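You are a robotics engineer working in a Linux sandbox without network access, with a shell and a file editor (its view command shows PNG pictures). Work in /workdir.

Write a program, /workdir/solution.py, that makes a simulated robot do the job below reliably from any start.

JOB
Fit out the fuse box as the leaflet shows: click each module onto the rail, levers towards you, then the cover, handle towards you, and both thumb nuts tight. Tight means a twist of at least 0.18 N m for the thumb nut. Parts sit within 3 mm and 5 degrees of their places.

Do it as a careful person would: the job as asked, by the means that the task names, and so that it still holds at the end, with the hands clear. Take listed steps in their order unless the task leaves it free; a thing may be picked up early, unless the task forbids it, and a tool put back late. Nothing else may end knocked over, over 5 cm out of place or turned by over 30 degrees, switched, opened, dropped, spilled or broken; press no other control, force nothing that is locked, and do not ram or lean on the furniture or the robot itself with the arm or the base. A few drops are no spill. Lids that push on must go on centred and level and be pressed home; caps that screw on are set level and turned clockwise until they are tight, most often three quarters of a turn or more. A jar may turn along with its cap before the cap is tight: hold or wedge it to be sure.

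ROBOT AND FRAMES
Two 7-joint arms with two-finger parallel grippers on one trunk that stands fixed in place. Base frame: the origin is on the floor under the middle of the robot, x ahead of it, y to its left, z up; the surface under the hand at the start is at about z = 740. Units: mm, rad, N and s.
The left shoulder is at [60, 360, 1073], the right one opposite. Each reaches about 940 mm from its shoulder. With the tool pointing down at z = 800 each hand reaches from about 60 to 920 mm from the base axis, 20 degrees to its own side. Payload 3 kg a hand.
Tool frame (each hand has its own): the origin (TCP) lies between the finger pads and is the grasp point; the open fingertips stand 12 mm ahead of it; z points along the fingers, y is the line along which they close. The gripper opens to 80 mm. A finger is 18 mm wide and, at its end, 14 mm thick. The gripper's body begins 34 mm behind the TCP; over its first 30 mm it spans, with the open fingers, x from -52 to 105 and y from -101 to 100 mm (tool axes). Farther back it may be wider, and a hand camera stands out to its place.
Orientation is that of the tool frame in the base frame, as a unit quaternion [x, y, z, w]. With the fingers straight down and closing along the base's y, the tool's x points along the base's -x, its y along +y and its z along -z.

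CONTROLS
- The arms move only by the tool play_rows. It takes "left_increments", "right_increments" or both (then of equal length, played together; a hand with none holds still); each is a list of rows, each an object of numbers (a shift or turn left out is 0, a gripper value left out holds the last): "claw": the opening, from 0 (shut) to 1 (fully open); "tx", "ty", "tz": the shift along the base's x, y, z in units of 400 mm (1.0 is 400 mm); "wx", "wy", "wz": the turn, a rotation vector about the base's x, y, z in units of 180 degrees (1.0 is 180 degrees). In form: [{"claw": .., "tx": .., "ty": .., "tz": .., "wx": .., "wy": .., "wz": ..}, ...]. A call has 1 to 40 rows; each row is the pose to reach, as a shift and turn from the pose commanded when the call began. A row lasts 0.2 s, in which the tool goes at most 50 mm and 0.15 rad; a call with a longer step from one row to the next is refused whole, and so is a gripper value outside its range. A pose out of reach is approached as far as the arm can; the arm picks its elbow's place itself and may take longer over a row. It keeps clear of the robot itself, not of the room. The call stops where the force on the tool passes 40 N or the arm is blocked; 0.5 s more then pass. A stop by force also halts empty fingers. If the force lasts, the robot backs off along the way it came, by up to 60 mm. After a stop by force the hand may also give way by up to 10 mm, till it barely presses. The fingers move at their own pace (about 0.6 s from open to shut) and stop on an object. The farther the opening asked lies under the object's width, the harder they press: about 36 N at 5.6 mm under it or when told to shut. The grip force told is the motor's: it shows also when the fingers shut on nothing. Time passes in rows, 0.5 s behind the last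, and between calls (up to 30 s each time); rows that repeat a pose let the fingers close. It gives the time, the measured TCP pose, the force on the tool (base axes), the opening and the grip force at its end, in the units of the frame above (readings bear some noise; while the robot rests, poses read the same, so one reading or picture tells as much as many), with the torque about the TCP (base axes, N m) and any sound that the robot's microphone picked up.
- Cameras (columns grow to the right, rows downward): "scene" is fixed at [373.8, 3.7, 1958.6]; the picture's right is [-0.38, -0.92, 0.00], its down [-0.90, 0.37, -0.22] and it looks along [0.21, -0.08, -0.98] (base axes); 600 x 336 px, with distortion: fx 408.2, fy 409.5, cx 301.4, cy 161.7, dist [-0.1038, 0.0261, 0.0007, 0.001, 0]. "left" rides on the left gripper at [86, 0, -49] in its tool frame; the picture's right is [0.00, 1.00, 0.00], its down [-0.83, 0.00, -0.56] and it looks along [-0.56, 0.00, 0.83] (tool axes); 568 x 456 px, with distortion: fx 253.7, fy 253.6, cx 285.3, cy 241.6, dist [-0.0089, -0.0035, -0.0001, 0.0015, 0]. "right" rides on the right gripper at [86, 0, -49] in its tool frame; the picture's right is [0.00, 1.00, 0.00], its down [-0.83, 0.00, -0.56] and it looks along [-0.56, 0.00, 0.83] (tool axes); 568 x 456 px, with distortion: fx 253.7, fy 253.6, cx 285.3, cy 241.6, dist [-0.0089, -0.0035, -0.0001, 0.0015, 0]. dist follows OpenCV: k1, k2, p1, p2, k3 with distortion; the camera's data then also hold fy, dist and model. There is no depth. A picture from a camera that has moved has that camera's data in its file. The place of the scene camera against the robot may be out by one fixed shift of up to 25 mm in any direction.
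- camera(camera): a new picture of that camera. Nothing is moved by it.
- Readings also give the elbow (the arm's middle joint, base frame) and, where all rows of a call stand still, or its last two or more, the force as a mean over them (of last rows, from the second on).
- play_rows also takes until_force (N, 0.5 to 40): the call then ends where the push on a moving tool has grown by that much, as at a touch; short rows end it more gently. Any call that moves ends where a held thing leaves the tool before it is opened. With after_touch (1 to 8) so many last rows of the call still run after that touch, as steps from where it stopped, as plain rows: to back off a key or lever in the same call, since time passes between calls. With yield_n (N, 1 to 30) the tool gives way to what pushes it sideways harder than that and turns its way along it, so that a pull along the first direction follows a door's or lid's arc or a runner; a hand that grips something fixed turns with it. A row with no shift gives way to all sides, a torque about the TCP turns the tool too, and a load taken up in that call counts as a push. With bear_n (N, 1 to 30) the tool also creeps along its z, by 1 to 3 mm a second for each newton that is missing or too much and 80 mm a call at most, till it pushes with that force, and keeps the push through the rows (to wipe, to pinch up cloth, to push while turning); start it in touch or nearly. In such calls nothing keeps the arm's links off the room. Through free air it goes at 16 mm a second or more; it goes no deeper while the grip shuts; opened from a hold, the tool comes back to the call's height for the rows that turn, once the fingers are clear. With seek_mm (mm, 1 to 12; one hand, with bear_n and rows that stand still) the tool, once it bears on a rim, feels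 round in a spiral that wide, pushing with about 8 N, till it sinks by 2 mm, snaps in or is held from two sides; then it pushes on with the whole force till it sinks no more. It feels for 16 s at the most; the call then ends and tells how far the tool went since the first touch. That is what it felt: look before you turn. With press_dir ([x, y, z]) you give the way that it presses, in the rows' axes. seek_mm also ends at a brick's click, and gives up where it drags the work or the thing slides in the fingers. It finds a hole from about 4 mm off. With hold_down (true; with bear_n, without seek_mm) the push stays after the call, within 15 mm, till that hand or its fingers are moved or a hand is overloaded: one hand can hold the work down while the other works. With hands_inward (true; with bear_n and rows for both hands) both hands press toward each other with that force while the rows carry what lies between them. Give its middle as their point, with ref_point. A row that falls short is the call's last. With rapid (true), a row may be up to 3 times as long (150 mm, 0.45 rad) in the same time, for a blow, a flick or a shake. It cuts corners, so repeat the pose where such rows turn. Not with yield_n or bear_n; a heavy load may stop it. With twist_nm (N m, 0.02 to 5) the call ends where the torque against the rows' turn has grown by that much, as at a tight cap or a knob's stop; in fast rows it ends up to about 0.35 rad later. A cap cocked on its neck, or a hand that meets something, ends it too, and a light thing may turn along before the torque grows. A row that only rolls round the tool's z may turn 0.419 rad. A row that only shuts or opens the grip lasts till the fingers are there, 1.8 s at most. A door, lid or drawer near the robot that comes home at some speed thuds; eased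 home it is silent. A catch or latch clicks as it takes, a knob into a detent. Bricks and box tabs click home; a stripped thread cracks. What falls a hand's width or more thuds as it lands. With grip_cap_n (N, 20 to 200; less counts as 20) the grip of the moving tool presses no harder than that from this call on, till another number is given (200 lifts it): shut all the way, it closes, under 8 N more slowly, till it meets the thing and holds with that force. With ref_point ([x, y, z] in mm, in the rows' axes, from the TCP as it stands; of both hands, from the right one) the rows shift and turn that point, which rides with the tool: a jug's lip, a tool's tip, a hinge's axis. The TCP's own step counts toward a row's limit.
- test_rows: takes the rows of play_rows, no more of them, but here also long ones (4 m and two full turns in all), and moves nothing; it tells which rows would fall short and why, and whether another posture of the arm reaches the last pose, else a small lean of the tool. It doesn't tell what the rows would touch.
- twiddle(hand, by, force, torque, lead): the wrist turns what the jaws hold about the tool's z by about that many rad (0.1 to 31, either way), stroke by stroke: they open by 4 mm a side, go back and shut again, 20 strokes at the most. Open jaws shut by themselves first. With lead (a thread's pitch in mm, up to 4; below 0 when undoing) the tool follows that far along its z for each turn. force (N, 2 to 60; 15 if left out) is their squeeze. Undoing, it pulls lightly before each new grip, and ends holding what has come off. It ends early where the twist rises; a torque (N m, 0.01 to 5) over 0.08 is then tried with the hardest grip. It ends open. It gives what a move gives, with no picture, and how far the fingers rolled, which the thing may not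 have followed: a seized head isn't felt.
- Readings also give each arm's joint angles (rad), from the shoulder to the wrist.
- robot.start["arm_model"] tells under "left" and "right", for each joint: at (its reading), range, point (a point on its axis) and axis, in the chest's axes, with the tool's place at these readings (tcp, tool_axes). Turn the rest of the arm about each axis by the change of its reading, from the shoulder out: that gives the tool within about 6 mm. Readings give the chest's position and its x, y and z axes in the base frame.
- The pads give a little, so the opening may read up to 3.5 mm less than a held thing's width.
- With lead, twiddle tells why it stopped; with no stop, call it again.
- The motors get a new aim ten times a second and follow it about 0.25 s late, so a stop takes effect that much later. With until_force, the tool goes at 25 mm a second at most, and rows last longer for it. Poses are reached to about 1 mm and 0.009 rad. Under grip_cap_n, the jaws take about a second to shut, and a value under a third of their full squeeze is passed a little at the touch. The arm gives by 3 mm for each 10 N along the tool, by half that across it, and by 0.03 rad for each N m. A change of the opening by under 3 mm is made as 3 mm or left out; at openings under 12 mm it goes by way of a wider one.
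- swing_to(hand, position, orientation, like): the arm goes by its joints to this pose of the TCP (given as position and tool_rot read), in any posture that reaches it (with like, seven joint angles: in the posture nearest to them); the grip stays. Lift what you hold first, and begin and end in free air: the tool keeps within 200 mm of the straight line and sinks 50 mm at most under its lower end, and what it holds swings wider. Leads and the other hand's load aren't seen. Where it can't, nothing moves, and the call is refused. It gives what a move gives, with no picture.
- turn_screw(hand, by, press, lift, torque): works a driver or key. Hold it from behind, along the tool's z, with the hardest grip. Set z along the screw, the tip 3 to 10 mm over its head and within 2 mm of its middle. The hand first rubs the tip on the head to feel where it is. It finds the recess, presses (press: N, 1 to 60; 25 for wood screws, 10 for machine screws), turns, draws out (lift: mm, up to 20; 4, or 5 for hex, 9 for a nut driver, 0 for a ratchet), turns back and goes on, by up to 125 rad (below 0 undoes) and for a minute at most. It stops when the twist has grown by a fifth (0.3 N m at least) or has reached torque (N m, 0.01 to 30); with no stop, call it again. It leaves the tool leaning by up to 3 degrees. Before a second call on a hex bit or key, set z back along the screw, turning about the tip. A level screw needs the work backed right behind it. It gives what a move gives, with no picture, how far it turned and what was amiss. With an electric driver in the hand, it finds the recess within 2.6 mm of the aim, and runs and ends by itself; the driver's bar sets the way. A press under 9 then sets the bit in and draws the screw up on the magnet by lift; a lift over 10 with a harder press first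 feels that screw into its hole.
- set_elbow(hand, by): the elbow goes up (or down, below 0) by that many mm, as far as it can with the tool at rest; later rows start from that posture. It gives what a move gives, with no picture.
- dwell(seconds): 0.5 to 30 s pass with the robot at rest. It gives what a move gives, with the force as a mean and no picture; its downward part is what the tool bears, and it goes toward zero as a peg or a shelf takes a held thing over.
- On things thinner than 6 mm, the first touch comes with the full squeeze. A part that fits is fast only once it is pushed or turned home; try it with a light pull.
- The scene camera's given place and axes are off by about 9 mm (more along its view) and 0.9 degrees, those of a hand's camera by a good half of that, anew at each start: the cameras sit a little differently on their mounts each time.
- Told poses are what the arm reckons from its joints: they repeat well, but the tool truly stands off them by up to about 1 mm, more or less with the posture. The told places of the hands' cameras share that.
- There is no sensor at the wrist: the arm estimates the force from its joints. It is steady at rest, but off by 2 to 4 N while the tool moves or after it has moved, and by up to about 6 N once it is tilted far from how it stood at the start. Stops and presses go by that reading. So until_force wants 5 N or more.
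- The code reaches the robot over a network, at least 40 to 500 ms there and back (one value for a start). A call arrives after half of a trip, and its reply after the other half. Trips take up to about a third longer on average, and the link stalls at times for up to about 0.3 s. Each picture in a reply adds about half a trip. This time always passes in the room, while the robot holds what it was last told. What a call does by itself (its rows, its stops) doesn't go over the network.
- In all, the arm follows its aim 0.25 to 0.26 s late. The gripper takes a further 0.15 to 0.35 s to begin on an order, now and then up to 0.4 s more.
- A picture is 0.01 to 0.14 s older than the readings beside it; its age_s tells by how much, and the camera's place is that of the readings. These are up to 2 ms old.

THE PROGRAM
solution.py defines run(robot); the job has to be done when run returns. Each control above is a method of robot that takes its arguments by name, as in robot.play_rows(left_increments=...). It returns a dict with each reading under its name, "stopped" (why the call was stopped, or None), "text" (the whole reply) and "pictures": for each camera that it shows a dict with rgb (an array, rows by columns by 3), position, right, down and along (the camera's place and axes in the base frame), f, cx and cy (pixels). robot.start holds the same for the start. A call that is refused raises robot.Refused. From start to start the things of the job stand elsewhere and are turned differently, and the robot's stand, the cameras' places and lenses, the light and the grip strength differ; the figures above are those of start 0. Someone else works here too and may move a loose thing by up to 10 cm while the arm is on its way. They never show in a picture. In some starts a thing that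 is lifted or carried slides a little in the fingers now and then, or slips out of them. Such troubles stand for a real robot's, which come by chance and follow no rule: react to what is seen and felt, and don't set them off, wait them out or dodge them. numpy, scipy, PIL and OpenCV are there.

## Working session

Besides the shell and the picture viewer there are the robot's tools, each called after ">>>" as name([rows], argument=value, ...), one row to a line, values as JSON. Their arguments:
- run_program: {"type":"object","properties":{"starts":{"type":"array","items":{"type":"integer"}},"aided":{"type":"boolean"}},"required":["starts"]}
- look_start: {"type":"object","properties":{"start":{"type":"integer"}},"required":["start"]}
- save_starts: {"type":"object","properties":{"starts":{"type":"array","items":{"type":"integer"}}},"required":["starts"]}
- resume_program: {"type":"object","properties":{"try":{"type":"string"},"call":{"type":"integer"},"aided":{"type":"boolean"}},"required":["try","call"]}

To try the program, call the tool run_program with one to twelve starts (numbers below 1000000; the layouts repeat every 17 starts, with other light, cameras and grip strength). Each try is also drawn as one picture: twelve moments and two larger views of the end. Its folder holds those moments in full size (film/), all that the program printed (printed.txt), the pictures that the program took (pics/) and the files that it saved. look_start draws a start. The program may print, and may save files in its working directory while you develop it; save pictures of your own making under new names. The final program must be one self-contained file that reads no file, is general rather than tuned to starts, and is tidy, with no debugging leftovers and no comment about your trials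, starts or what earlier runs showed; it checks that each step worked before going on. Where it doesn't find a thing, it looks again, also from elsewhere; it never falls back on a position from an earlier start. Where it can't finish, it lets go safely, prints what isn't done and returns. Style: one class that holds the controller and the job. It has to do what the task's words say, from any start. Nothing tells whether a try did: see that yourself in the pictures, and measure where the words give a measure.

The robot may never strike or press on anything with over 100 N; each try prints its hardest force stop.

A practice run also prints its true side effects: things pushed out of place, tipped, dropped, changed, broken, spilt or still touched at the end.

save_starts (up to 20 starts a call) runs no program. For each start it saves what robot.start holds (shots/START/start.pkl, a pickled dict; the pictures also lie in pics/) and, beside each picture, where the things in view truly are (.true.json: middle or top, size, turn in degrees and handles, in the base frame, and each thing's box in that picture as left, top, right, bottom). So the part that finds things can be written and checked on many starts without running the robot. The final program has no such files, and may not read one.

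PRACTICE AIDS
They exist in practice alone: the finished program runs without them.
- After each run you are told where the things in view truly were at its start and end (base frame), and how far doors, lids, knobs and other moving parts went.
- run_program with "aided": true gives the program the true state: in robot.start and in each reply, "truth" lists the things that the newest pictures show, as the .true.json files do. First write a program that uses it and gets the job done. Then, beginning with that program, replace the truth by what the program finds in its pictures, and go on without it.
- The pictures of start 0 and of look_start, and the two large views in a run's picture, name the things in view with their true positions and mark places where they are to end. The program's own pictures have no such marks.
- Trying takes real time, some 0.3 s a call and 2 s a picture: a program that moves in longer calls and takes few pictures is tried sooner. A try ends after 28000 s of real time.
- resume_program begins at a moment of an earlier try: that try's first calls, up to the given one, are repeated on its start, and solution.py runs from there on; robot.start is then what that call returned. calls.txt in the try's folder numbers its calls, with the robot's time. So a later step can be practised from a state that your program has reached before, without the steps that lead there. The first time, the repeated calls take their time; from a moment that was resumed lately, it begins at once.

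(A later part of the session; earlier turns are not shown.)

>>> run_program(starts=[400,401,402,403,404,405,406,407,408,409,410,411])

```text
start 400: the program ran to its end; ended at 1481 s after 590 calls; force stops 1, the hardest at 41 N; side effects: none; picture: runs/036_start400/film.png
truly, at the start (base frame, mm): fuse box case middle [781.0, -205.0, 779.0], turned -90.0 degrees; fuse box cover middle [855.0, -626.0, 755.0], turned -120.0 degrees; red isolator middle [824.0, 50.0, 784.0], turned -91.0 degrees; grey trip switch middle [858.0, 332.0, 758.0], turned -96.0 degrees; black breaker middle [709.0, 127.0, 784.0], turned -91.0 degrees; purple breaker middle [825.0, 103.0, 784.0], turned -91.0 degrees; blue breaker middle [708.0, 43.0, 784.0], turned -91.0 degrees; orange breaker middle [710.0, 211.0, 784.0], turned -91.0 degrees; yellow breaker middle [825.0, 147.0, 784.0], turned -91.0 degrees; green breaker middle [710.0, 169.0, 784.0], turned -91.0 degrees; blank module middle [587.0, 90.0, 749.0], turned 136.0 degrees; thumb nut middle [673.0, -480.0, 748.0], turned -155.0 degrees; thumb nut middle [707.0, -536.0, 748.0], turned -29.0 degrees; breaker holder middle [767.0, 126.0, 752.0], turned -91.0 degrees
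truly, at the end (base frame, mm): fuse box case middle [780.0, -205.0, 779.0], turned -90.0 degrees; fuse box cover middle [781.0, -206.0, 814.0], turned -90.0 degrees; red isolator middle [780.0, -124.0, 797.0], turned -90.0 degrees; grey trip switch middle [780.0, -160.0, 797.0], turned -90.0 degrees; black breaker middle [781.0, -187.0, 797.0], turned -90.0 degrees; purple breaker middle [781.0, -205.0, 797.0], turned -90.0 degrees; blue breaker middle [781.0, -223.0, 797.0], turned -90.0 degrees; orange breaker middle [781.0, -241.0, 797.0], turned -90.0 degrees; yellow breaker middle [781.0, -259.0, 797.0], turned -90.0 degrees; green breaker middle [780.0, -277.0, 797.0], turned -90.0 degrees; blank module middle [781.0, -295.0, 793.0], turned -90.0 degrees; thumb nut middle [780.0, -65.0, 817.0], turned 167.0 degrees; thumb nut middle [781.0, -345.0, 817.0], turned -98.0 degrees
[170 s] Fitted: black.
[276 s] Fitted: purple.
[325 s] Fitted: blue.
[414 s] Fitted: orange.
[512 s] Fitted: yellow.
[610 s] Fitted: green.
[702 s] Fitted: blank.
[836 s] Fitted: grey.
[934 s] Fitted: red.
[972 s] Fitted: cover.
[1216 s] Fitted: first nut.
[1476 s] Fitted: second nut.
[1481 s] The fuse box is fitted out.

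start 401: the program ran to its end; ended at 1015 s after 455 calls; force stops 1, the hardest at 40 N; side effects: none; picture: runs/036_start401/film.png
truly, at the start (base frame, mm): fuse box case middle [639.0, -64.0, 779.0], turned -90.0 degrees; fuse box cover middle [657.0, -465.0, 755.0], turned -136.0 degrees; red isolator middle [697.0, 176.0, 784.0], turned -90.0 degrees; grey trip switch middle [521.0, 418.0, 758.0], turned 57.0 degrees; black breaker middle [581.0, 251.0, 784.0], turned -90.0 degrees; purple breaker middle [697.0, 229.0, 784.0], turned -90.0 degrees; blue breaker middle [581.0, 167.0, 784.0], turned -90.0 degrees; orange breaker middle [581.0, 335.0, 784.0], turned -90.0 degrees; yellow breaker middle [697.0, 273.0, 784.0], turned -90.0 degrees; green breaker middle [581.0, 293.0, 784.0], turned -90.0 degrees; blank module middle [429.0, 103.0, 749.0], turned -79.0 degrees; thumb nut middle [542.0, -384.0, 748.0], turned -125.0 degrees; thumb nut middle [457.0, -273.0, 748.0], turned -132.0 degrees; breaker holder middle [639.0, 251.0, 752.0], turned -90.0 degrees; leaflet middle [934.0, -103.0, 873.0], turned -90.0 degrees
truly, at the end (base frame, mm): fuse box case middle [639.0, -64.0, 779.0], turned -90.0 degrees; fuse box cover middle [639.0, -63.0, 814.0], turned -90.0 degrees; red isolator middle [639.0, 17.0, 797.0], turned -90.0 degrees; grey trip switch middle [639.0, -19.0, 797.0], turned -90.0 degrees; black breaker middle [639.0, -46.0, 797.0], turned -90.0 degrees; purple breaker middle [639.0, -64.0, 797.0], turned -90.0 degrees; blue breaker middle [639.0, -82.0, 797.0], turned -90.0 degrees; orange breaker middle [639.0, -100.0, 797.0], turned -90.0 degrees; yellow breaker middle [639.0, -118.0, 797.0],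 turned -90.0 degrees; green breaker middle [639.0, -136.0, 797.0], turned -90.0 degrees; blank module middle [639.0, -154.0, 793.0], turned -90.0 degrees; thumb nut middle [639.0, -204.0, 817.0], turned -170.0 degrees; thumb nut middle [639.0, 76.0, 817.0], turned 146.0 degrees
[111 s] Fitted: black.
[142 s] Fitted: purple.
[177 s] Fitted: blue.
[213 s] Fitted: orange.
[243 s] Fitted: yellow.
[275 s] Fitted: green.
[342 s] Fitted: blank.
[438 s] Fitted: grey.
[472 s] Fitted: red.
[507 s] Fitted: cover.
[748 s] Fitted: first nut.
[1011 s] Fitted: second nut.
[1015 s] The fuse box is fitted out.

start 402: the program ran to its end; ended at 1134 s after 544 calls; force stops 4, the hardest at 40 N; side effects: none; picture: runs/036_start402/film.png
truly, at the start (base frame, mm): fuse box case middle [745.0, -28.0, 779.0], turned -90.0 degrees; fuse box cover middle [844.0, -482.0, 755.0], turned -90.0 degrees; red isolator middle [794.0, 228.0, 784.0], turned -81.0 degrees; grey trip switch middle [668.0, 509.0, 758.0], turned -15.0 degrees; black breaker middle [668.0, 284.0, 784.0], turned -81.0 degrees; purple breaker middle [786.0, 280.0, 784.0], turned -81.0 degrees; blue breaker middle [681.0, 201.0, 784.0], turned -81.0 degrees; orange breaker middle [655.0, 367.0, 784.0], turned -81.0 degrees; yellow breaker middle [779.0, 323.0, 784.0], turned -81.0 degrees; green breaker middle [662.0, 325.0, 784.0], turned -81.0 degrees; blank module middle [458.0, 194.0, 749.0], turned 123.0 degrees; thumb nut middle [554.0, -236.0, 748.0], turned -105.0 degrees; thumb nut middle [656.0, -339.0, 748.0], turned 36.0 degrees; breaker holder middle [725.0, 293.0, 752.0], turned -81.0 degrees
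truly, at the end (base frame, mm): fuse box case middle [745.0, -28.0, 779.0], turned -90.0 degrees; fuse box cover middle [745.0, -28.0, 814.0], turned -90.0 degrees; red isolator middle [745.0, 53.0, 797.0], turned -90.0 degrees; grey trip switch middle [745.0, 17.0, 797.0], turned -90.0 degrees; black breaker middle [745.0, -10.0, 797.0], turned -90.0 degrees; purple breaker middle [745.0, -28.0, 797.0], turned -90.0 degrees; blue breaker middle [745.0, -46.0, 797.0], turned -90.0 degrees; orange breaker middle [745.0, -64.0, 797.0], turned -90.0 degrees; yellow breaker middle [745.0, -82.0, 797.0], turned -90.0 degrees; green breaker middle [745.0, -100.0, 797.0], turned -90.0 degrees; blank module middle [745.0, -118.0, 793.0], turned 90.0 degrees; thumb nut middle [745.0, -168.0, 817.0], turned 39.0 degrees; thumb nut middle [745.0, 112.0, 817.0], turned -45.0 degrees
[103 s] Fitted: black.
[138 s] Fitted: purple.
[205 s] Fitted: blue.
[276 s] Fitted: orange.
[348 s] Fitted: yellow.
[417 s] Fitted: green.
[475 s] Fitted: blank.
[548 s] Fitted: grey.
[579 s] Fitted: red.
[613 s] Fitted: cover.
[897 s] Fitted: first nut.
[1130 s] Fitted: second nut.
[1134 s] The fuse box is fitted out.

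start 403: the program ran to its end; ended at 1738 s after 775 calls; force stops 5, the hardest at 40 N; side effects: none; picture: runs/036_start403/film.png
truly, at the start (base frame, mm): fuse box case middle [710.0, -205.0, 779.0], turned -90.0 degrees; fuse box cover middle [742.0, -609.0, 755.0], turned 36.0 degrees; red isolator middle [857.0, 48.0, 761.0], turned 25.0 degrees; grey trip switch middle [909.0, 186.0, 758.0], turned 165.0 degrees; black breaker middle [659.0, 144.0, 784.0], turned -93.0 degrees; purple breaker middle [774.0, 115.0, 784.0], turned -93.0 degrees; blue breaker middle [654.0, 60.0, 784.0], turned -93.0 degrees; orange breaker middle [664.0, 227.0, 784.0], turned -93.0 degrees; yellow breaker middle [776.0, 159.0, 784.0], turned -93.0 degrees; green breaker middle [661.0, 186.0, 784.0], turned -93.0 degrees; blank module middle [477.0, -19.0, 749.0], turned -122.0 degrees; thumb nut middle [596.0, -430.0, 748.0], turned -112.0 degrees; thumb nut middle [506.0, -331.0, 748.0], turned -76.0 degrees; breaker holder middle [717.0, 140.0, 752.0], turned -93.0 degrees
truly, at the end (base frame, mm): fuse box case middle [710.0, -205.0, 779.0], turned -90.0 degrees; fuse box cover middle [709.0, -206.0, 814.0], turned -90.0 degrees; red isolator middle [710.0, -123.0, 797.0], turned -90.0 degrees; grey trip switch middle [710.0, -160.0, 797.0], turned -90.0 degrees; black breaker middle [710.0, -187.0, 797.0], turned -90.0 degrees; purple breaker middle [710.0, -205.0, 797.0], turned -90.0 degrees; blue breaker middle [710.0, -223.0, 797.0], turned -90.0 degrees; orange breaker middle [710.0, -241.0, 797.0], turned -90.0 degrees; yellow breaker middle [710.0, -259.0, 797.0], turned -90.0 degrees; green breaker middle [709.0, -277.0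, 797.0], turned -90.0 degrees; blank module middle [710.0, -295.0, 793.0], turned 90.0 degrees; thumb nut middle [710.0, -65.0, 817.0], turned -158.0 degrees; thumb nut middle [709.0, -345.0, 817.0], turned -140.0 degrees
[126 s] Fitted: black.
[212 s] Fitted: purple.
[251 s] Fitted: blue.
[339 s] Fitted: orange.
[397 s] Setback: the yellow has slipped out.
[577 s] Fitted: yellow.
[660 s] Fitted: green.
[720 s] Setback: the fingers have missed the blank.
[820 s] Fitted: blank.
[964 s] Fitted: grey.
[1138 s] Fitted: red.
[1176 s] Fitted: cover.
[1484 s] Fitted: first nut.
[1733 s] Fitted: second nut.
[1738 s] The fuse box is fitted out.

start 404: the program ran to its end; ended at 1162 s after 480 calls; force stops 1, the hardest at 40 N; side effects: none; picture: runs/036_start404/film.png
truly, at the start (base frame, mm): fuse box case middle [675.0, -28.0, 779.0], turned -90.0 degrees; fuse box cover middle [708.0, -416.0, 755.0], turned -93.0 degrees; red isolator middle [742.0, 238.0, 784.0], turned -82.0 degrees; grey trip switch middle [912.0, 413.0, 758.0], turned -28.0 degrees; black breaker middle [617.0, 296.0, 784.0], turned -82.0 degrees; purple breaker middle [735.0, 290.0, 784.0], turned -82.0 degrees; blue breaker middle [629.0, 212.0, 784.0], turned -82.0 degrees; orange breaker middle [605.0, 379.0, 784.0], turned -82.0 degrees; yellow breaker middle [729.0, 334.0, 784.0], turned -82.0 degrees; green breaker middle [611.0, 337.0, 784.0], turned -82.0 degrees; blank module middle [395.0, 229.0, 749.0], turned -40.0 degrees; thumb nut middle [527.0, -231.0, 748.0], turned -104.0 degrees; thumb nut middle [439.0, -266.0, 748.0], turned 164.0 degrees; breaker holder middle [674.0, 304.0, 752.0], turned -82.0 degrees; leaflet middle [968.0, -28.0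, 873.0], turned -90.0 degrees
truly, at the end (base frame, mm): fuse box case middle [674.0, -28.0, 779.0], turned -90.0 degrees; fuse box cover middle [674.0, -29.0, 814.0], turned -90.0 degrees; red isolator middle [674.0, 53.0, 797.0], turned -90.0 degrees; grey trip switch middle [674.0, 16.0, 797.0], turned -90.0 degrees; black breaker middle [674.0, -10.0, 797.0], turned -90.0 degrees; purple breaker middle [675.0, -28.0, 797.0], turned -90.0 degrees; blue breaker middle [674.0, -46.0, 797.0], turned -90.0 degrees; orange breaker middle [675.0, -64.0, 797.0], turned -90.0 degrees; yellow breaker middle [675.0, -82.0, 797.0], turned -90.0 degrees; green breaker middle [674.0, -100.0, 797.0], turned -90.0 degrees; blank module middle [674.0, -118.0, 793.0], turned 90.0 degrees; thumb nut middle [675.0, 112.0, 817.0], turned 18.0 degrees; thumb nut middle [674.0, -168.0, 817.0], turned -87.0 degrees
[116 s] Fitted: black.
[157 s] Fitted: purple.
[197 s] Fitted: blue.
[240 s] Fitted: orange.
[282 s] Fitted: yellow.
[324 s] Fitted: green.
[440 s] Fitted: blank.
[525 s] Fitted: grey.
[563 s] Fitted: red.
[600 s] Fitted: cover.
[909 s] Fitted: first nut.
[1156 s] Fitted: second nut.
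[1162 s] The fuse box is fitted out.

start 405: the program ran to its end; ended at 1370 s after 671 calls; force stops 2, the hardest at 40 N; side effects: none; picture: runs/036_start405/film.png
truly, at the start (base frame, mm): fuse box case middle [781.0, -64.0, 779.0], turned -90.0 degrees; fuse box cover middle [876.0, -511.0, 755.0], turned -168.0 degrees; red isolator middle [599.0, 138.0, 758.0], turned 173.0 degrees; grey trip switch middle [839.0, 326.0, 784.0], turned -90.0 degrees; black breaker middle [723.0, 251.0, 784.0], turned -90.0 degrees; purple breaker middle [839.0, 229.0, 784.0], turned -90.0 degrees; blue breaker middle [723.0, 167.0, 784.0], turned -90.0 degrees; orange breaker middle [723.0, 335.0, 784.0], turned -90.0 degrees; yellow breaker middle [839.0, 273.0, 784.0], turned -90.0 degrees; green breaker middle [723.0, 293.0, 784.0], turned -90.0 degrees; blank module middle [842.0, 453.0, 749.0], turned -127.0 degrees; thumb nut middle [700.0, -346.0, 748.0], turned -91.0 degrees; thumb nut middle [533.0, -341.0, 748.0], turned -92.0 degrees; breaker holder middle [781.0, 251.0, 752.0], turned -90.0 degrees
truly, at the end (base frame, mm): fuse box case middle [780.0, -64.0, 779.0], turned -90.0 degrees; fuse box cover middle [781.0, -64.0, 814.0], turned -90.0 degrees; red isolator middle [780.0, 17.0, 797.0], turned -90.0 degrees; grey trip switch middle [780.0, -19.0, 797.0], turned -90.0 degrees; black breaker middle [780.0, -46.0, 797.0], turned -90.0 degrees; purple breaker middle [780.0, -64.0, 797.0], turned -90.0 degrees; blue breaker middle [780.0, -82.0, 797.0], turned -90.0 degrees; orange breaker middle [780.0, -100.0, 797.0], turned -90.0 degrees; yellow breaker middle [780.0, -118.0, 797.0], turned -90.0 degrees;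 green breaker middle [781.0, -136.0, 797.0], turned -90.0 degrees; blank module middle [780.0, -154.0, 793.0], turned -90.0 degrees; thumb nut middle [780.0, 76.0, 817.0], turned -170.0 degrees; thumb nut middle [780.0, -204.0, 817.0], turned 6.0 degrees
[133 s] Fitted: black.
[188 s] Setback: the purple has slipped out.
[281 s] Fitted: purple.
[355 s] Fitted: blue.
[424 s] Fitted: orange.
[497 s] Fitted: yellow.
[568 s] Fitted: green.
[677 s] Fitted: blank.
[715 s] Fitted: grey.
[808 s] Fitted: red.
[842 s] Fitted: cover.
[1113 s] Fitted: first nut.
[1366 s] Fitted: second nut.
[1370 s] The fuse box is fitted out.

start 406: the program ran to its end; ended at 1367 s after 609 calls; force stops 2, the hardest at 42 N; side effects: none; picture: runs/036_start406/film.png
truly, at the start (base frame, mm): fuse box case middle [675.0, -170.0, 779.0], turned -90.0 degrees; fuse box cover middle [810.0, -575.0, 755.0], turned 178.0 degrees; red isolator middle [823.0, 45.0, 758.0], turned 146.0 degrees; grey trip switch middle [779.0, 308.0, 758.0], turned 49.0 degrees; black breaker middle [620.0, 156.0, 784.0], turned -90.0 degrees; purple breaker middle [736.0, 134.0, 784.0], turned -90.0 degrees; blue breaker middle [620.0, 72.0, 784.0], turned -90.0 degrees; orange breaker middle [620.0, 240.0, 784.0], turned -90.0 degrees; yellow breaker middle [736.0, 178.0, 784.0], turned -90.0 degrees; green breaker middle [620.0, 198.0, 784.0], turned -90.0 degrees; blank module middle [435.0, 223.0, 749.0], turned 10.0 degrees; thumb nut middle [578.0, -504.0, 748.0], turned 163.0 degrees; thumb nut middle [614.0, -428.0, 748.0], turned 171.0 degrees; breaker holder middle [678.0, 156.0, 752.0], turned -90.0 degrees
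truly, at the end (base frame, mm): fuse box case middle [675.0, -170.0, 779.0], turned -90.0 degrees; fuse box cover middle [675.0, -170.0, 814.0], turned -90.0 degrees; red isolator middle [675.0, -89.0, 797.0], turned -90.0 degrees; grey trip switch middle [675.0, -125.0, 797.0], turned -90.0 degrees; black breaker middle [675.0, -152.0, 797.0], turned -90.0 degrees; purple breaker middle [675.0, -170.0, 797.0], turned -90.0 degrees; blue breaker middle [675.0, -188.0, 797.0], turned -90.0 degrees; orange breaker middle [675.0, -206.0, 797.0], turned -90.0 degrees; yellow breaker middle [675.0, -224.0, 797.0], turned -90.0 degrees; green breaker middle [675.0, -242.0, 797.0], turned -90.0 degrees; blank module middle [675.0, -260.0, 794.0], turned 90.0 degrees; thumb nut middle [675.0, -310.0, 817.0], turned -177.0 degrees; thumb nut middle [675.0, -30.0, 817.0], turned 125.0 degrees
[116 s] Fitted: black.
[199 s] Fitted: purple.
[238 s] Fitted: blue.
[321 s] Fitted: orange.
[404 s] Fitted: yellow.
[443 s] Fitted: green.
[536 s] Fitted: blank.
[548 s] Setback: the grey isn't where it was.
[684 s] Fitted: grey.
[836 s] Fitted: red.
[870 s] Fitted: cover.
[1124 s] Fitted: first nut.
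[1362 s] Fitted: second nut.
[1367 s] The fuse box is fitted out.

start 407: the program ran to its end; ended at 926 s after 405 calls; force stops 3, the hardest at 40 N; side effects: none; picture: runs/036_start407/film.png
truly, at the start (base frame, mm): fuse box case middle [675.0, -170.0, 779.0], turned -90.0 degrees; fuse box cover middle [742.0, -626.0, 755.0], turned -156.0 degrees; red isolator middle [616.0, 75.0, 784.0], turned -73.0 degrees; grey trip switch middle [793.0, 227.0, 758.0], turned -71.0 degrees; black breaker middle [484.0, 114.0, 784.0], turned -73.0 degrees; purple breaker middle [601.0, 126.0, 784.0], turned -73.0 degrees; blue breaker middle [508.0, 33.0, 784.0], turned -73.0 degrees; orange breaker middle [460.0, 194.0, 784.0], turned -73.0 degrees; yellow breaker middle [589.0, 168.0, 784.0], turned -73.0 degrees; green breaker middle [472.0, 154.0, 784.0], turned -73.0 degrees; blank module middle [496.0, 74.0, 781.0], turned -73.0 degrees; thumb nut middle [543.0, -454.0, 748.0], turned 119.0 degrees; thumb nut middle [447.0, -311.0, 748.0], turned -163.0 degrees; breaker holder middle [539.0, 130.0, 752.0], turned -73.0 degrees; leaflet middle [962.0, -226.0, 873.0], turned -91.0 degrees
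truly, at the end (base frame, mm): fuse box case middle [674.0, -170.0, 779.0], turned -90.0 degrees; fuse box cover middle [674.0, -169.0, 814.0], turned -90.0 degrees; red isolator middle [674.0, -89.0, 797.0], turned -90.0 degrees; grey trip switch middle [674.0, -125.0, 797.0], turned -90.0 degrees; black breaker middle [674.0, -152.0, 797.0], turned -90.0 degrees; purple breaker middle [675.0, -170.0, 797.0], turned -90.0 degrees; blue breaker middle [675.0, -188.0, 797.0], turned -90.0 degrees; orange breaker middle [675.0, -206.0, 797.0], turned -90.0 degrees; yellow breaker middle [675.0, -224.0, 797.0], turned -90.0 degrees; green breaker middle [675.0, -242.0, 797.0], turned -90.0 degrees; blank module middle [675.0, -260.0, 793.0], turned -90.0 degrees; thumb nut middle [674.0, -30.0, 817.0], turned -104.0 degrees; thumb nut middle [675.0, -310.0, 817.0], turned 18.0 degrees
[104 s] Fitted: black.
[135 s] Fitted: purple.
[171 s] Fitted: blue.
[206 s] Fitted: orange.
[240 s] Fitted: yellow.
[274 s] Fitted: green.
[306 s] Fitted: blank.
[378 s] Fitted: grey.
[410 s] Fitted: red.
[440 s] Fitted: cover.
[670 s] Fitted: first nut.
[922 s] Fitted: second nut.
[926 s] The fuse box is fitted out.

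start 408: the program ran to its end; ended at 1212 s after 497 calls; force stops 4, the hardest at 40 N; side effects: none; picture: runs/036_start408/film.png
truly, at the start (base frame, mm): fuse box case middle [675.0, -170.0, 779.0], turned -90.0 degrees; fuse box cover middle [715.0, -539.0, 755.0], turned -92.0 degrees; red isolator middle [733.0, 70.0, 784.0], turned -90.0 degrees; grey trip switch middle [853.0, 278.0, 758.0], turned 43.0 degrees; black breaker middle [617.0, 145.0, 784.0], turned -90.0 degrees; purple breaker middle [733.0, 123.0, 784.0], turned -90.0 degrees; blue breaker middle [617.0, 61.0, 784.0], turned -90.0 degrees; orange breaker middle [617.0, 229.0, 784.0], turned -90.0 degrees; yellow breaker middle [733.0, 167.0, 784.0], turned -90.0 degrees; green breaker middle [617.0, 187.0, 784.0], turned -90.0 degrees; blank module middle [518.0, 325.0, 749.0], turned 143.0 degrees; thumb nut middle [487.0, -443.0, 748.0], turned 175.0 degrees; thumb nut middle [511.0, -328.0, 748.0], turned 69.0 degrees; breaker holder middle [675.0, 145.0, 752.0], turned -90.0 degrees
truly, at the end (base frame, mm): fuse box case middle [674.0, -170.0, 779.0], turned -90.0 degrees; fuse box cover middle [674.0, -171.0, 814.0], turned -90.0 degrees; red isolator middle [674.0, -89.0, 797.0], turned -90.0 degrees; grey trip switch middle [674.0, -125.0, 797.0], turned -90.0 degrees; black breaker middle [674.0, -152.0, 797.0], turned -90.0 degrees; purple breaker middle [674.0, -170.0, 797.0], turned -90.0 degrees; blue breaker middle [674.0, -188.0, 797.0], turned -90.0 degrees; orange breaker middle [674.0, -206.0, 797.0], turned -90.0 degrees; yellow breaker middle [674.0, -224.0, 797.0], turned -90.0 degrees; green breaker middle [674.0, -242.0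, 797.0], turned -90.0 degrees; blank module middle [674.0, -260.0, 793.0], turned 90.0 degrees; thumb nut middle [674.0, -30.0, 817.0], turned -167.0 degrees; thumb nut middle [674.0, -310.0, 817.0], turned -63.0 degrees
[115 s] Fitted: black.
[194 s] Fitted: purple.
[237 s] Fitted: blue.
[277 s] Fitted: orange.
[363 s] Fitted: yellow.
[404 s] Fitted: green.
[522 s] Fitted: blank.
[605 s] Fitted: grey.
[650 s] Fitted: red.
[689 s] Fitted: cover.
[951 s] Fitted: first nut.
[1208 s] Fitted: second nut.
[1212 s] The fuse box is fitted out.

start 409: the program ran to its end; ended at 1078 s after 454 calls; force stops 1, the hardest at 40 N; side effects: none; picture: runs/036_start409/film.png
truly, at the start (base frame, mm): fuse box case middle [710.0, 7.0, 779.0], turned -90.0 degrees; fuse box cover middle [814.0, -428.0, 755.0], turned -127.0 degrees; red isolator middle [768.0, 247.0, 784.0], turned -90.0 degrees; grey trip switch middle [902.0, 449.0, 758.0], turned 169.0 degrees; black breaker middle [652.0, 322.0, 784.0], turned -90.0 degrees; purple breaker middle [768.0, 300.0, 784.0], turned -90.0 degrees; blue breaker middle [652.0, 238.0, 784.0], turned -90.0 degrees; orange breaker middle [652.0, 406.0, 784.0], turned -90.0 degrees; yellow breaker middle [768.0, 344.0, 784.0], turned -90.0 degrees; green breaker middle [652.0, 364.0, 784.0], turned -90.0 degrees; blank module middle [497.0, 254.0, 749.0], turned 97.0 degrees; thumb nut middle [504.0, -208.0, 748.0], turned 54.0 degrees; thumb nut middle [617.0, -236.0, 748.0], turned 18.0 degrees; breaker holder middle [710.0, 322.0, 752.0], turned -90.0 degrees
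truly, at the end (base frame, mm): fuse box case middle [710.0, 7.0, 779.0], turned -90.0 degrees; fuse box cover middle [710.0, 7.0, 814.0], turned -90.0 degrees; red isolator middle [710.0, 88.0, 797.0], turned -90.0 degrees; grey trip switch middle [710.0, 52.0, 797.0], turned -90.0 degrees; black breaker middle [710.0, 25.0, 797.0], turned -90.0 degrees; purple breaker middle [710.0, 7.0, 797.0], turned -90.0 degrees; blue breaker middle [710.0, -11.0, 797.0], turned -90.0 degrees; orange breaker middle [710.0, -29.0, 797.0], turned -90.0 degrees; yellow breaker middle [710.0, -47.0, 797.0], turned -90.0 degrees; green breaker middle [710.0, -65.0, 797.0], turned -90.0 degrees; blank module middle [710.0, -83.0, 794.0], turned 90.0 degrees; thumb nut middle [710.0, 147.0, 817.0], turned -40.0 degrees; thumb nut middle [710.0, -133.0, 817.0], turned 98.0 degrees
[107 s] Fitted: black.
[147 s] Fitted: purple.
[182 s] Fitted: blue.
[217 s] Fitted: orange.
[253 s] Fitted: yellow.
[292 s] Fitted: green.
[367 s] Fitted: blank.
[498 s] Fitted: grey.
[532 s] Fitted: red.
[570 s] Fitted: cover.
[824 s] Fitted: first nut.
[1073 s] Fitted: second nut.
[1077 s] The fuse box is fitted out.

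start 410: the program ran to its end; ended at 1250 s after 537 calls; force stops 3, the hardest at 40 N; side effects: none; picture: runs/036_start410/film.png
truly, at the start (base frame, mm): fuse box case middle [675.0, -99.0, 779.0], turned -90.0 degrees; fuse box cover middle [745.0, -536.0, 755.0], turned -134.0 degrees; red isolator middle [450.0, 121.0, 758.0], turned 155.0 degrees; grey trip switch middle [927.0, 268.0, 758.0], turned 162.0 degrees; black breaker middle [625.0, 232.0, 784.0], turned -71.0 degrees; purple breaker middle [742.0, 248.0, 784.0], turned -71.0 degrees; blue breaker middle [652.0, 152.0, 784.0], turned -71.0 degrees; orange breaker middle [598.0, 312.0, 784.0], turned -71.0 degrees; yellow breaker middle [728.0, 290.0, 784.0], turned -71.0 degrees; green breaker middle [612.0, 272.0, 784.0], turned -71.0 degrees; blank module middle [638.0, 192.0, 781.0], turned -71.0 degrees; thumb nut middle [452.0, -264.0, 748.0], turned 7.0 degrees; thumb nut middle [586.0, -335.0, 748.0], turned -114.0 degrees; breaker holder middle [680.0, 251.0, 752.0], turned -71.0 degrees; leaflet middle [968.0, -99.0, 873.0], turned -90.0 degrees
truly, at the end (base frame, mm): fuse box case middle [674.0, -99.0, 779.0], turned -90.0 degrees; fuse box cover middle [674.0, -99.0, 814.0], turned -90.0 degrees; red isolator middle [674.0, -18.0, 797.0], turned -90.0 degrees; grey trip switch middle [674.0, -54.0, 797.0], turned -90.0 degrees; black breaker middle [674.0, -81.0, 797.0], turned -90.0 degrees; purple breaker middle [674.0, -99.0, 797.0], turned -90.0 degrees; blue breaker middle [674.0, -117.0, 797.0], turned -90.0 degrees; orange breaker middle [674.0, -135.0, 797.0], turned -90.0 degrees; yellow breaker middle [674.0, -153.0, 797.0],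 turned -90.0 degrees; green breaker middle [674.0, -171.0, 797.0], turned -90.0 degrees; blank module middle [674.0, -190.0, 794.0], turned -90.0 degrees; thumb nut middle [674.0, -239.0, 817.0], turned 127.0 degrees; thumb nut middle [674.0, 41.0, 817.0], turned -78.0 degrees
[109 s] Fitted: black.
[147 s] Fitted: purple.
[183 s] Fitted: blue.
[254 s] Fitted: orange.
[332 s] Fitted: yellow.
[409 s] Fitted: green.
[488 s] Fitted: blank.
[620 s] Fitted: grey.
[693 s] Fitted: red.
[728 s] Fitted: cover.
[975 s] Fitted: first nut.
[1245 s] Fitted: second nut.
[1250 s] The fuse box is fitted out.

start 411: the program ran to its end; ended at 1270 s after 618 calls; force stops 1, the hardest at 40 N; side effects: none; picture: runs/036_start411/film.png
truly, at the start (base frame, mm): fuse box case middle [745.0, -99.0, 779.0], turned -90.0 degrees; fuse box cover middle [808.0, -471.0, 755.0], turned -91.0 degrees; red isolator middle [798.0, 146.0, 784.0], turned -88.0 degrees; grey trip switch middle [569.0, 389.0, 758.0], turned 94.0 degrees; black breaker middle [680.0, 217.0, 784.0], turned -88.0 degrees; purple breaker middle [797.0, 199.0, 784.0], turned -88.0 degrees; blue breaker middle [683.0, 133.0, 784.0], turned -88.0 degrees; orange breaker middle [678.0, 301.0, 784.0], turned -88.0 degrees; yellow breaker middle [795.0, 243.0, 784.0], turned -88.0 degrees; green breaker middle [679.0, 259.0, 784.0], turned -88.0 degrees; blank module middle [503.0, 19.0, 749.0], turned 106.0 degrees; thumb nut middle [524.0, -338.0, 748.0], turned 1.0 degrees; thumb nut middle [593.0, -372.0, 748.0], turned -45.0 degrees; breaker holder middle [738.0, 219.0, 752.0], turned -88.0 degrees
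truly, at the end (base frame, mm): fuse box case middle [745.0, -99.0, 779.0], turned -90.0 degrees; fuse box cover middle [745.0, -100.0, 814.0], turned -90.0 degrees; red isolator middle [745.0, -18.0, 797.0], turned -90.0 degrees; grey trip switch middle [745.0, -54.0, 797.0], turned -90.0 degrees; black breaker middle [745.0, -81.0, 797.0], turned -90.0 degrees; purple breaker middle [745.0, -99.0, 797.0], turned -90.0 degrees; blue breaker middle [745.0, -117.0, 797.0], turned -90.0 degrees; orange breaker middle [745.0, -135.0, 797.0], turned -90.0 degrees; yellow breaker middle [745.0, -153.0, 797.0], turned -90.0 degrees; green breaker middle [745.0, -171.0, 797.0], turned -90.0 degrees; blank module middle [745.0, -189.0, 793.0], turned -90.0 degrees; thumb nut middle [745.0, -239.0, 817.0], turned -21.0 degrees; thumb nut middle [745.0, 41.0, 817.0], turned -133.0 degrees
[140 s] Fitted: black.
[215 s] Fitted: purple.
[248 s] Fitted: blue.
[320 s] Fitted: orange.
[337 s] Setback: the yellow has slipped out.
[466 s] Fitted: yellow.
[534 s] Fitted: green.
[595 s] Fitted: blank.
[672 s] Fitted: grey.
[710 s] Fitted: red.
[744 s] Fitted: cover.
[1013 s] Fitted: first nut.
[1265 s] Fitted: second nut.
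[1270 s] The fuse box is fitted out.
```

```bash
cd /workdir; md5sum solution.py runs/036_start4*/solution.py | awk '{print $1}' | sort | uniq -c; grep -n "DEBUG\|open(\|pickle\|truth" solution.py; awk 'length>120' solution.py | wc -l; grep -n "NUT_TORQUE" solution.py; for d in runs/036_start4*; do echo "$d twiddles $(grep -c twiddle $d/calls.txt) setbacks $(grep -c Setback $d/printed.txt) | $(tail -1 $d/printed.txt)"; done; grep twiddle runs/036_start411/calls.txt | tail -5; ls runs/036_start411
```

```text
     13 f969655edf301b46acb48c85b69d7975
0
40:NUT_TORQUE = 0.28  # N m, a safe margin over what counts as tight
1686:            if self.twiddle(-7, 2 * NUT_TORQUE) and self.holding():
1701:            was_tight, tight = tight, "torque asked for" in self.twiddle(7, NUT_TORQUE)
runs/036_start400 twiddles 14 setbacks 0 | [1481 s] The fuse box is fitted out.
runs/036_start401 twiddles 14 setbacks 0 | [1015 s] The fuse box is fitted out.
runs/036_start402 twiddles 14 setbacks 0 | [1134 s] The fuse box is fitted out.
runs/036_start403 twiddles 14 setbacks 2 | [1738 s] The fuse box is fitted out.
runs/036_start404 twiddles 14 setbacks 0 | [1162 s] The fuse box is fitted out.
runs/036_start405 twiddles 14 setbacks 1 | [1370 s] The fuse box is fitted out.
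runs/036_start406 twiddles 14 setbacks 1 | [1367 s] The fuse box is fitted out.
runs/036_start407 twiddles 14 setbacks 0 | [926 s] The fuse box is fitted out.
runs/036_start408 twiddles 14 setbacks 0 | [1212 s] The fuse box is fitted out.
runs/036_start409 twiddles 14 setbacks 0 | [1077 s] The fuse box is fitted out.
runs/036_start410 twiddles 14 setbacks 0 | [1250 s] The fuse box is fitted out.
runs/036_start411 twiddles 14 setbacks 1 | [1270 s] The fuse box is fitted out.
605 1152.1 s twiddle
607 1183.0 s twiddle
609 1213.7 s twiddle
611 1248.2 s twiddle
613 1262.8 s twiddle
calls.txt
film
film.png
pics
printed.txt
solution.py
```

View /workdir/runs/036_start403/film.png

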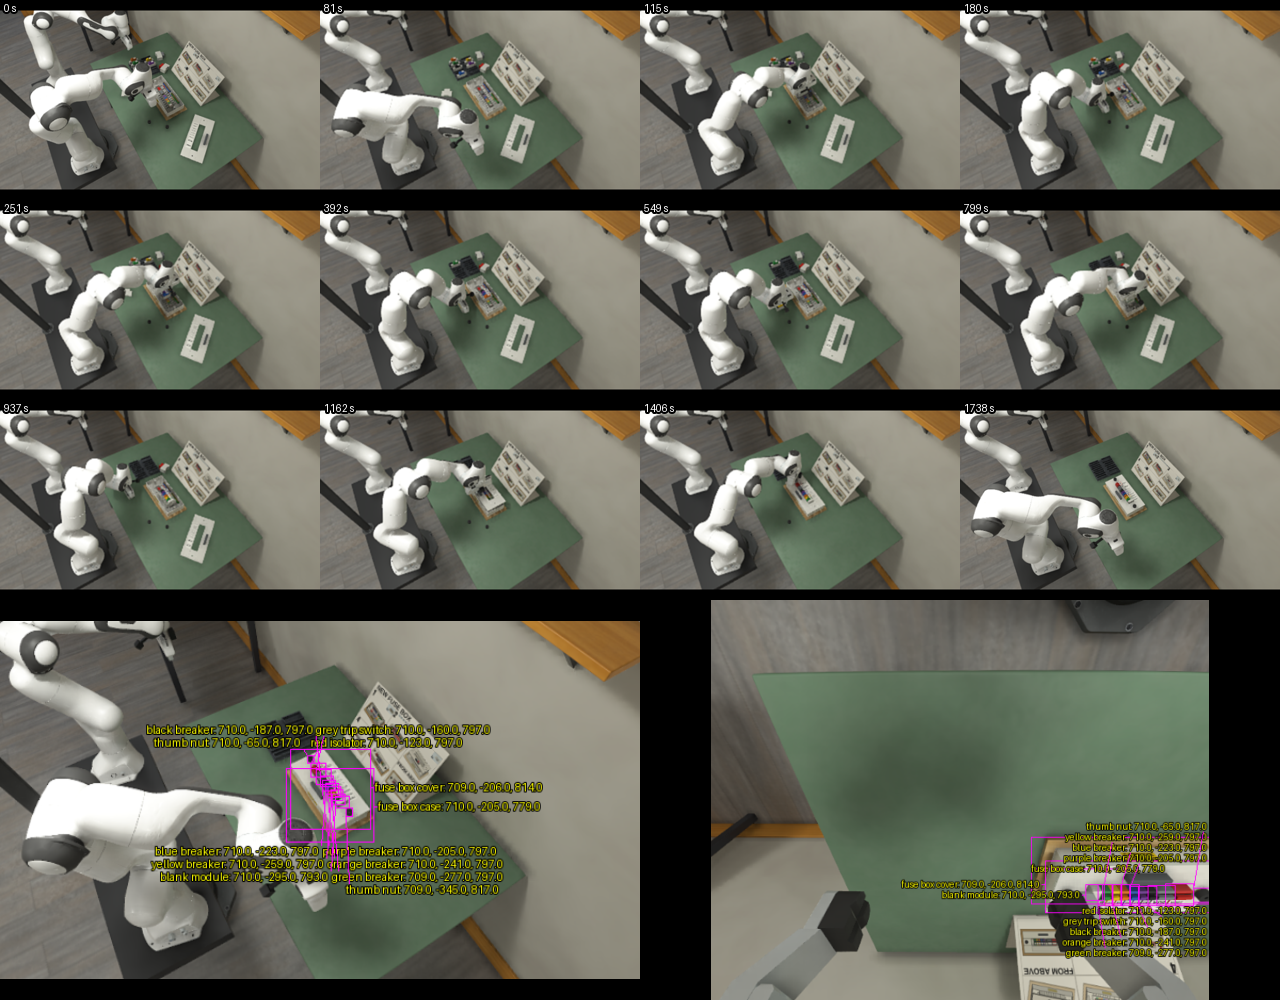

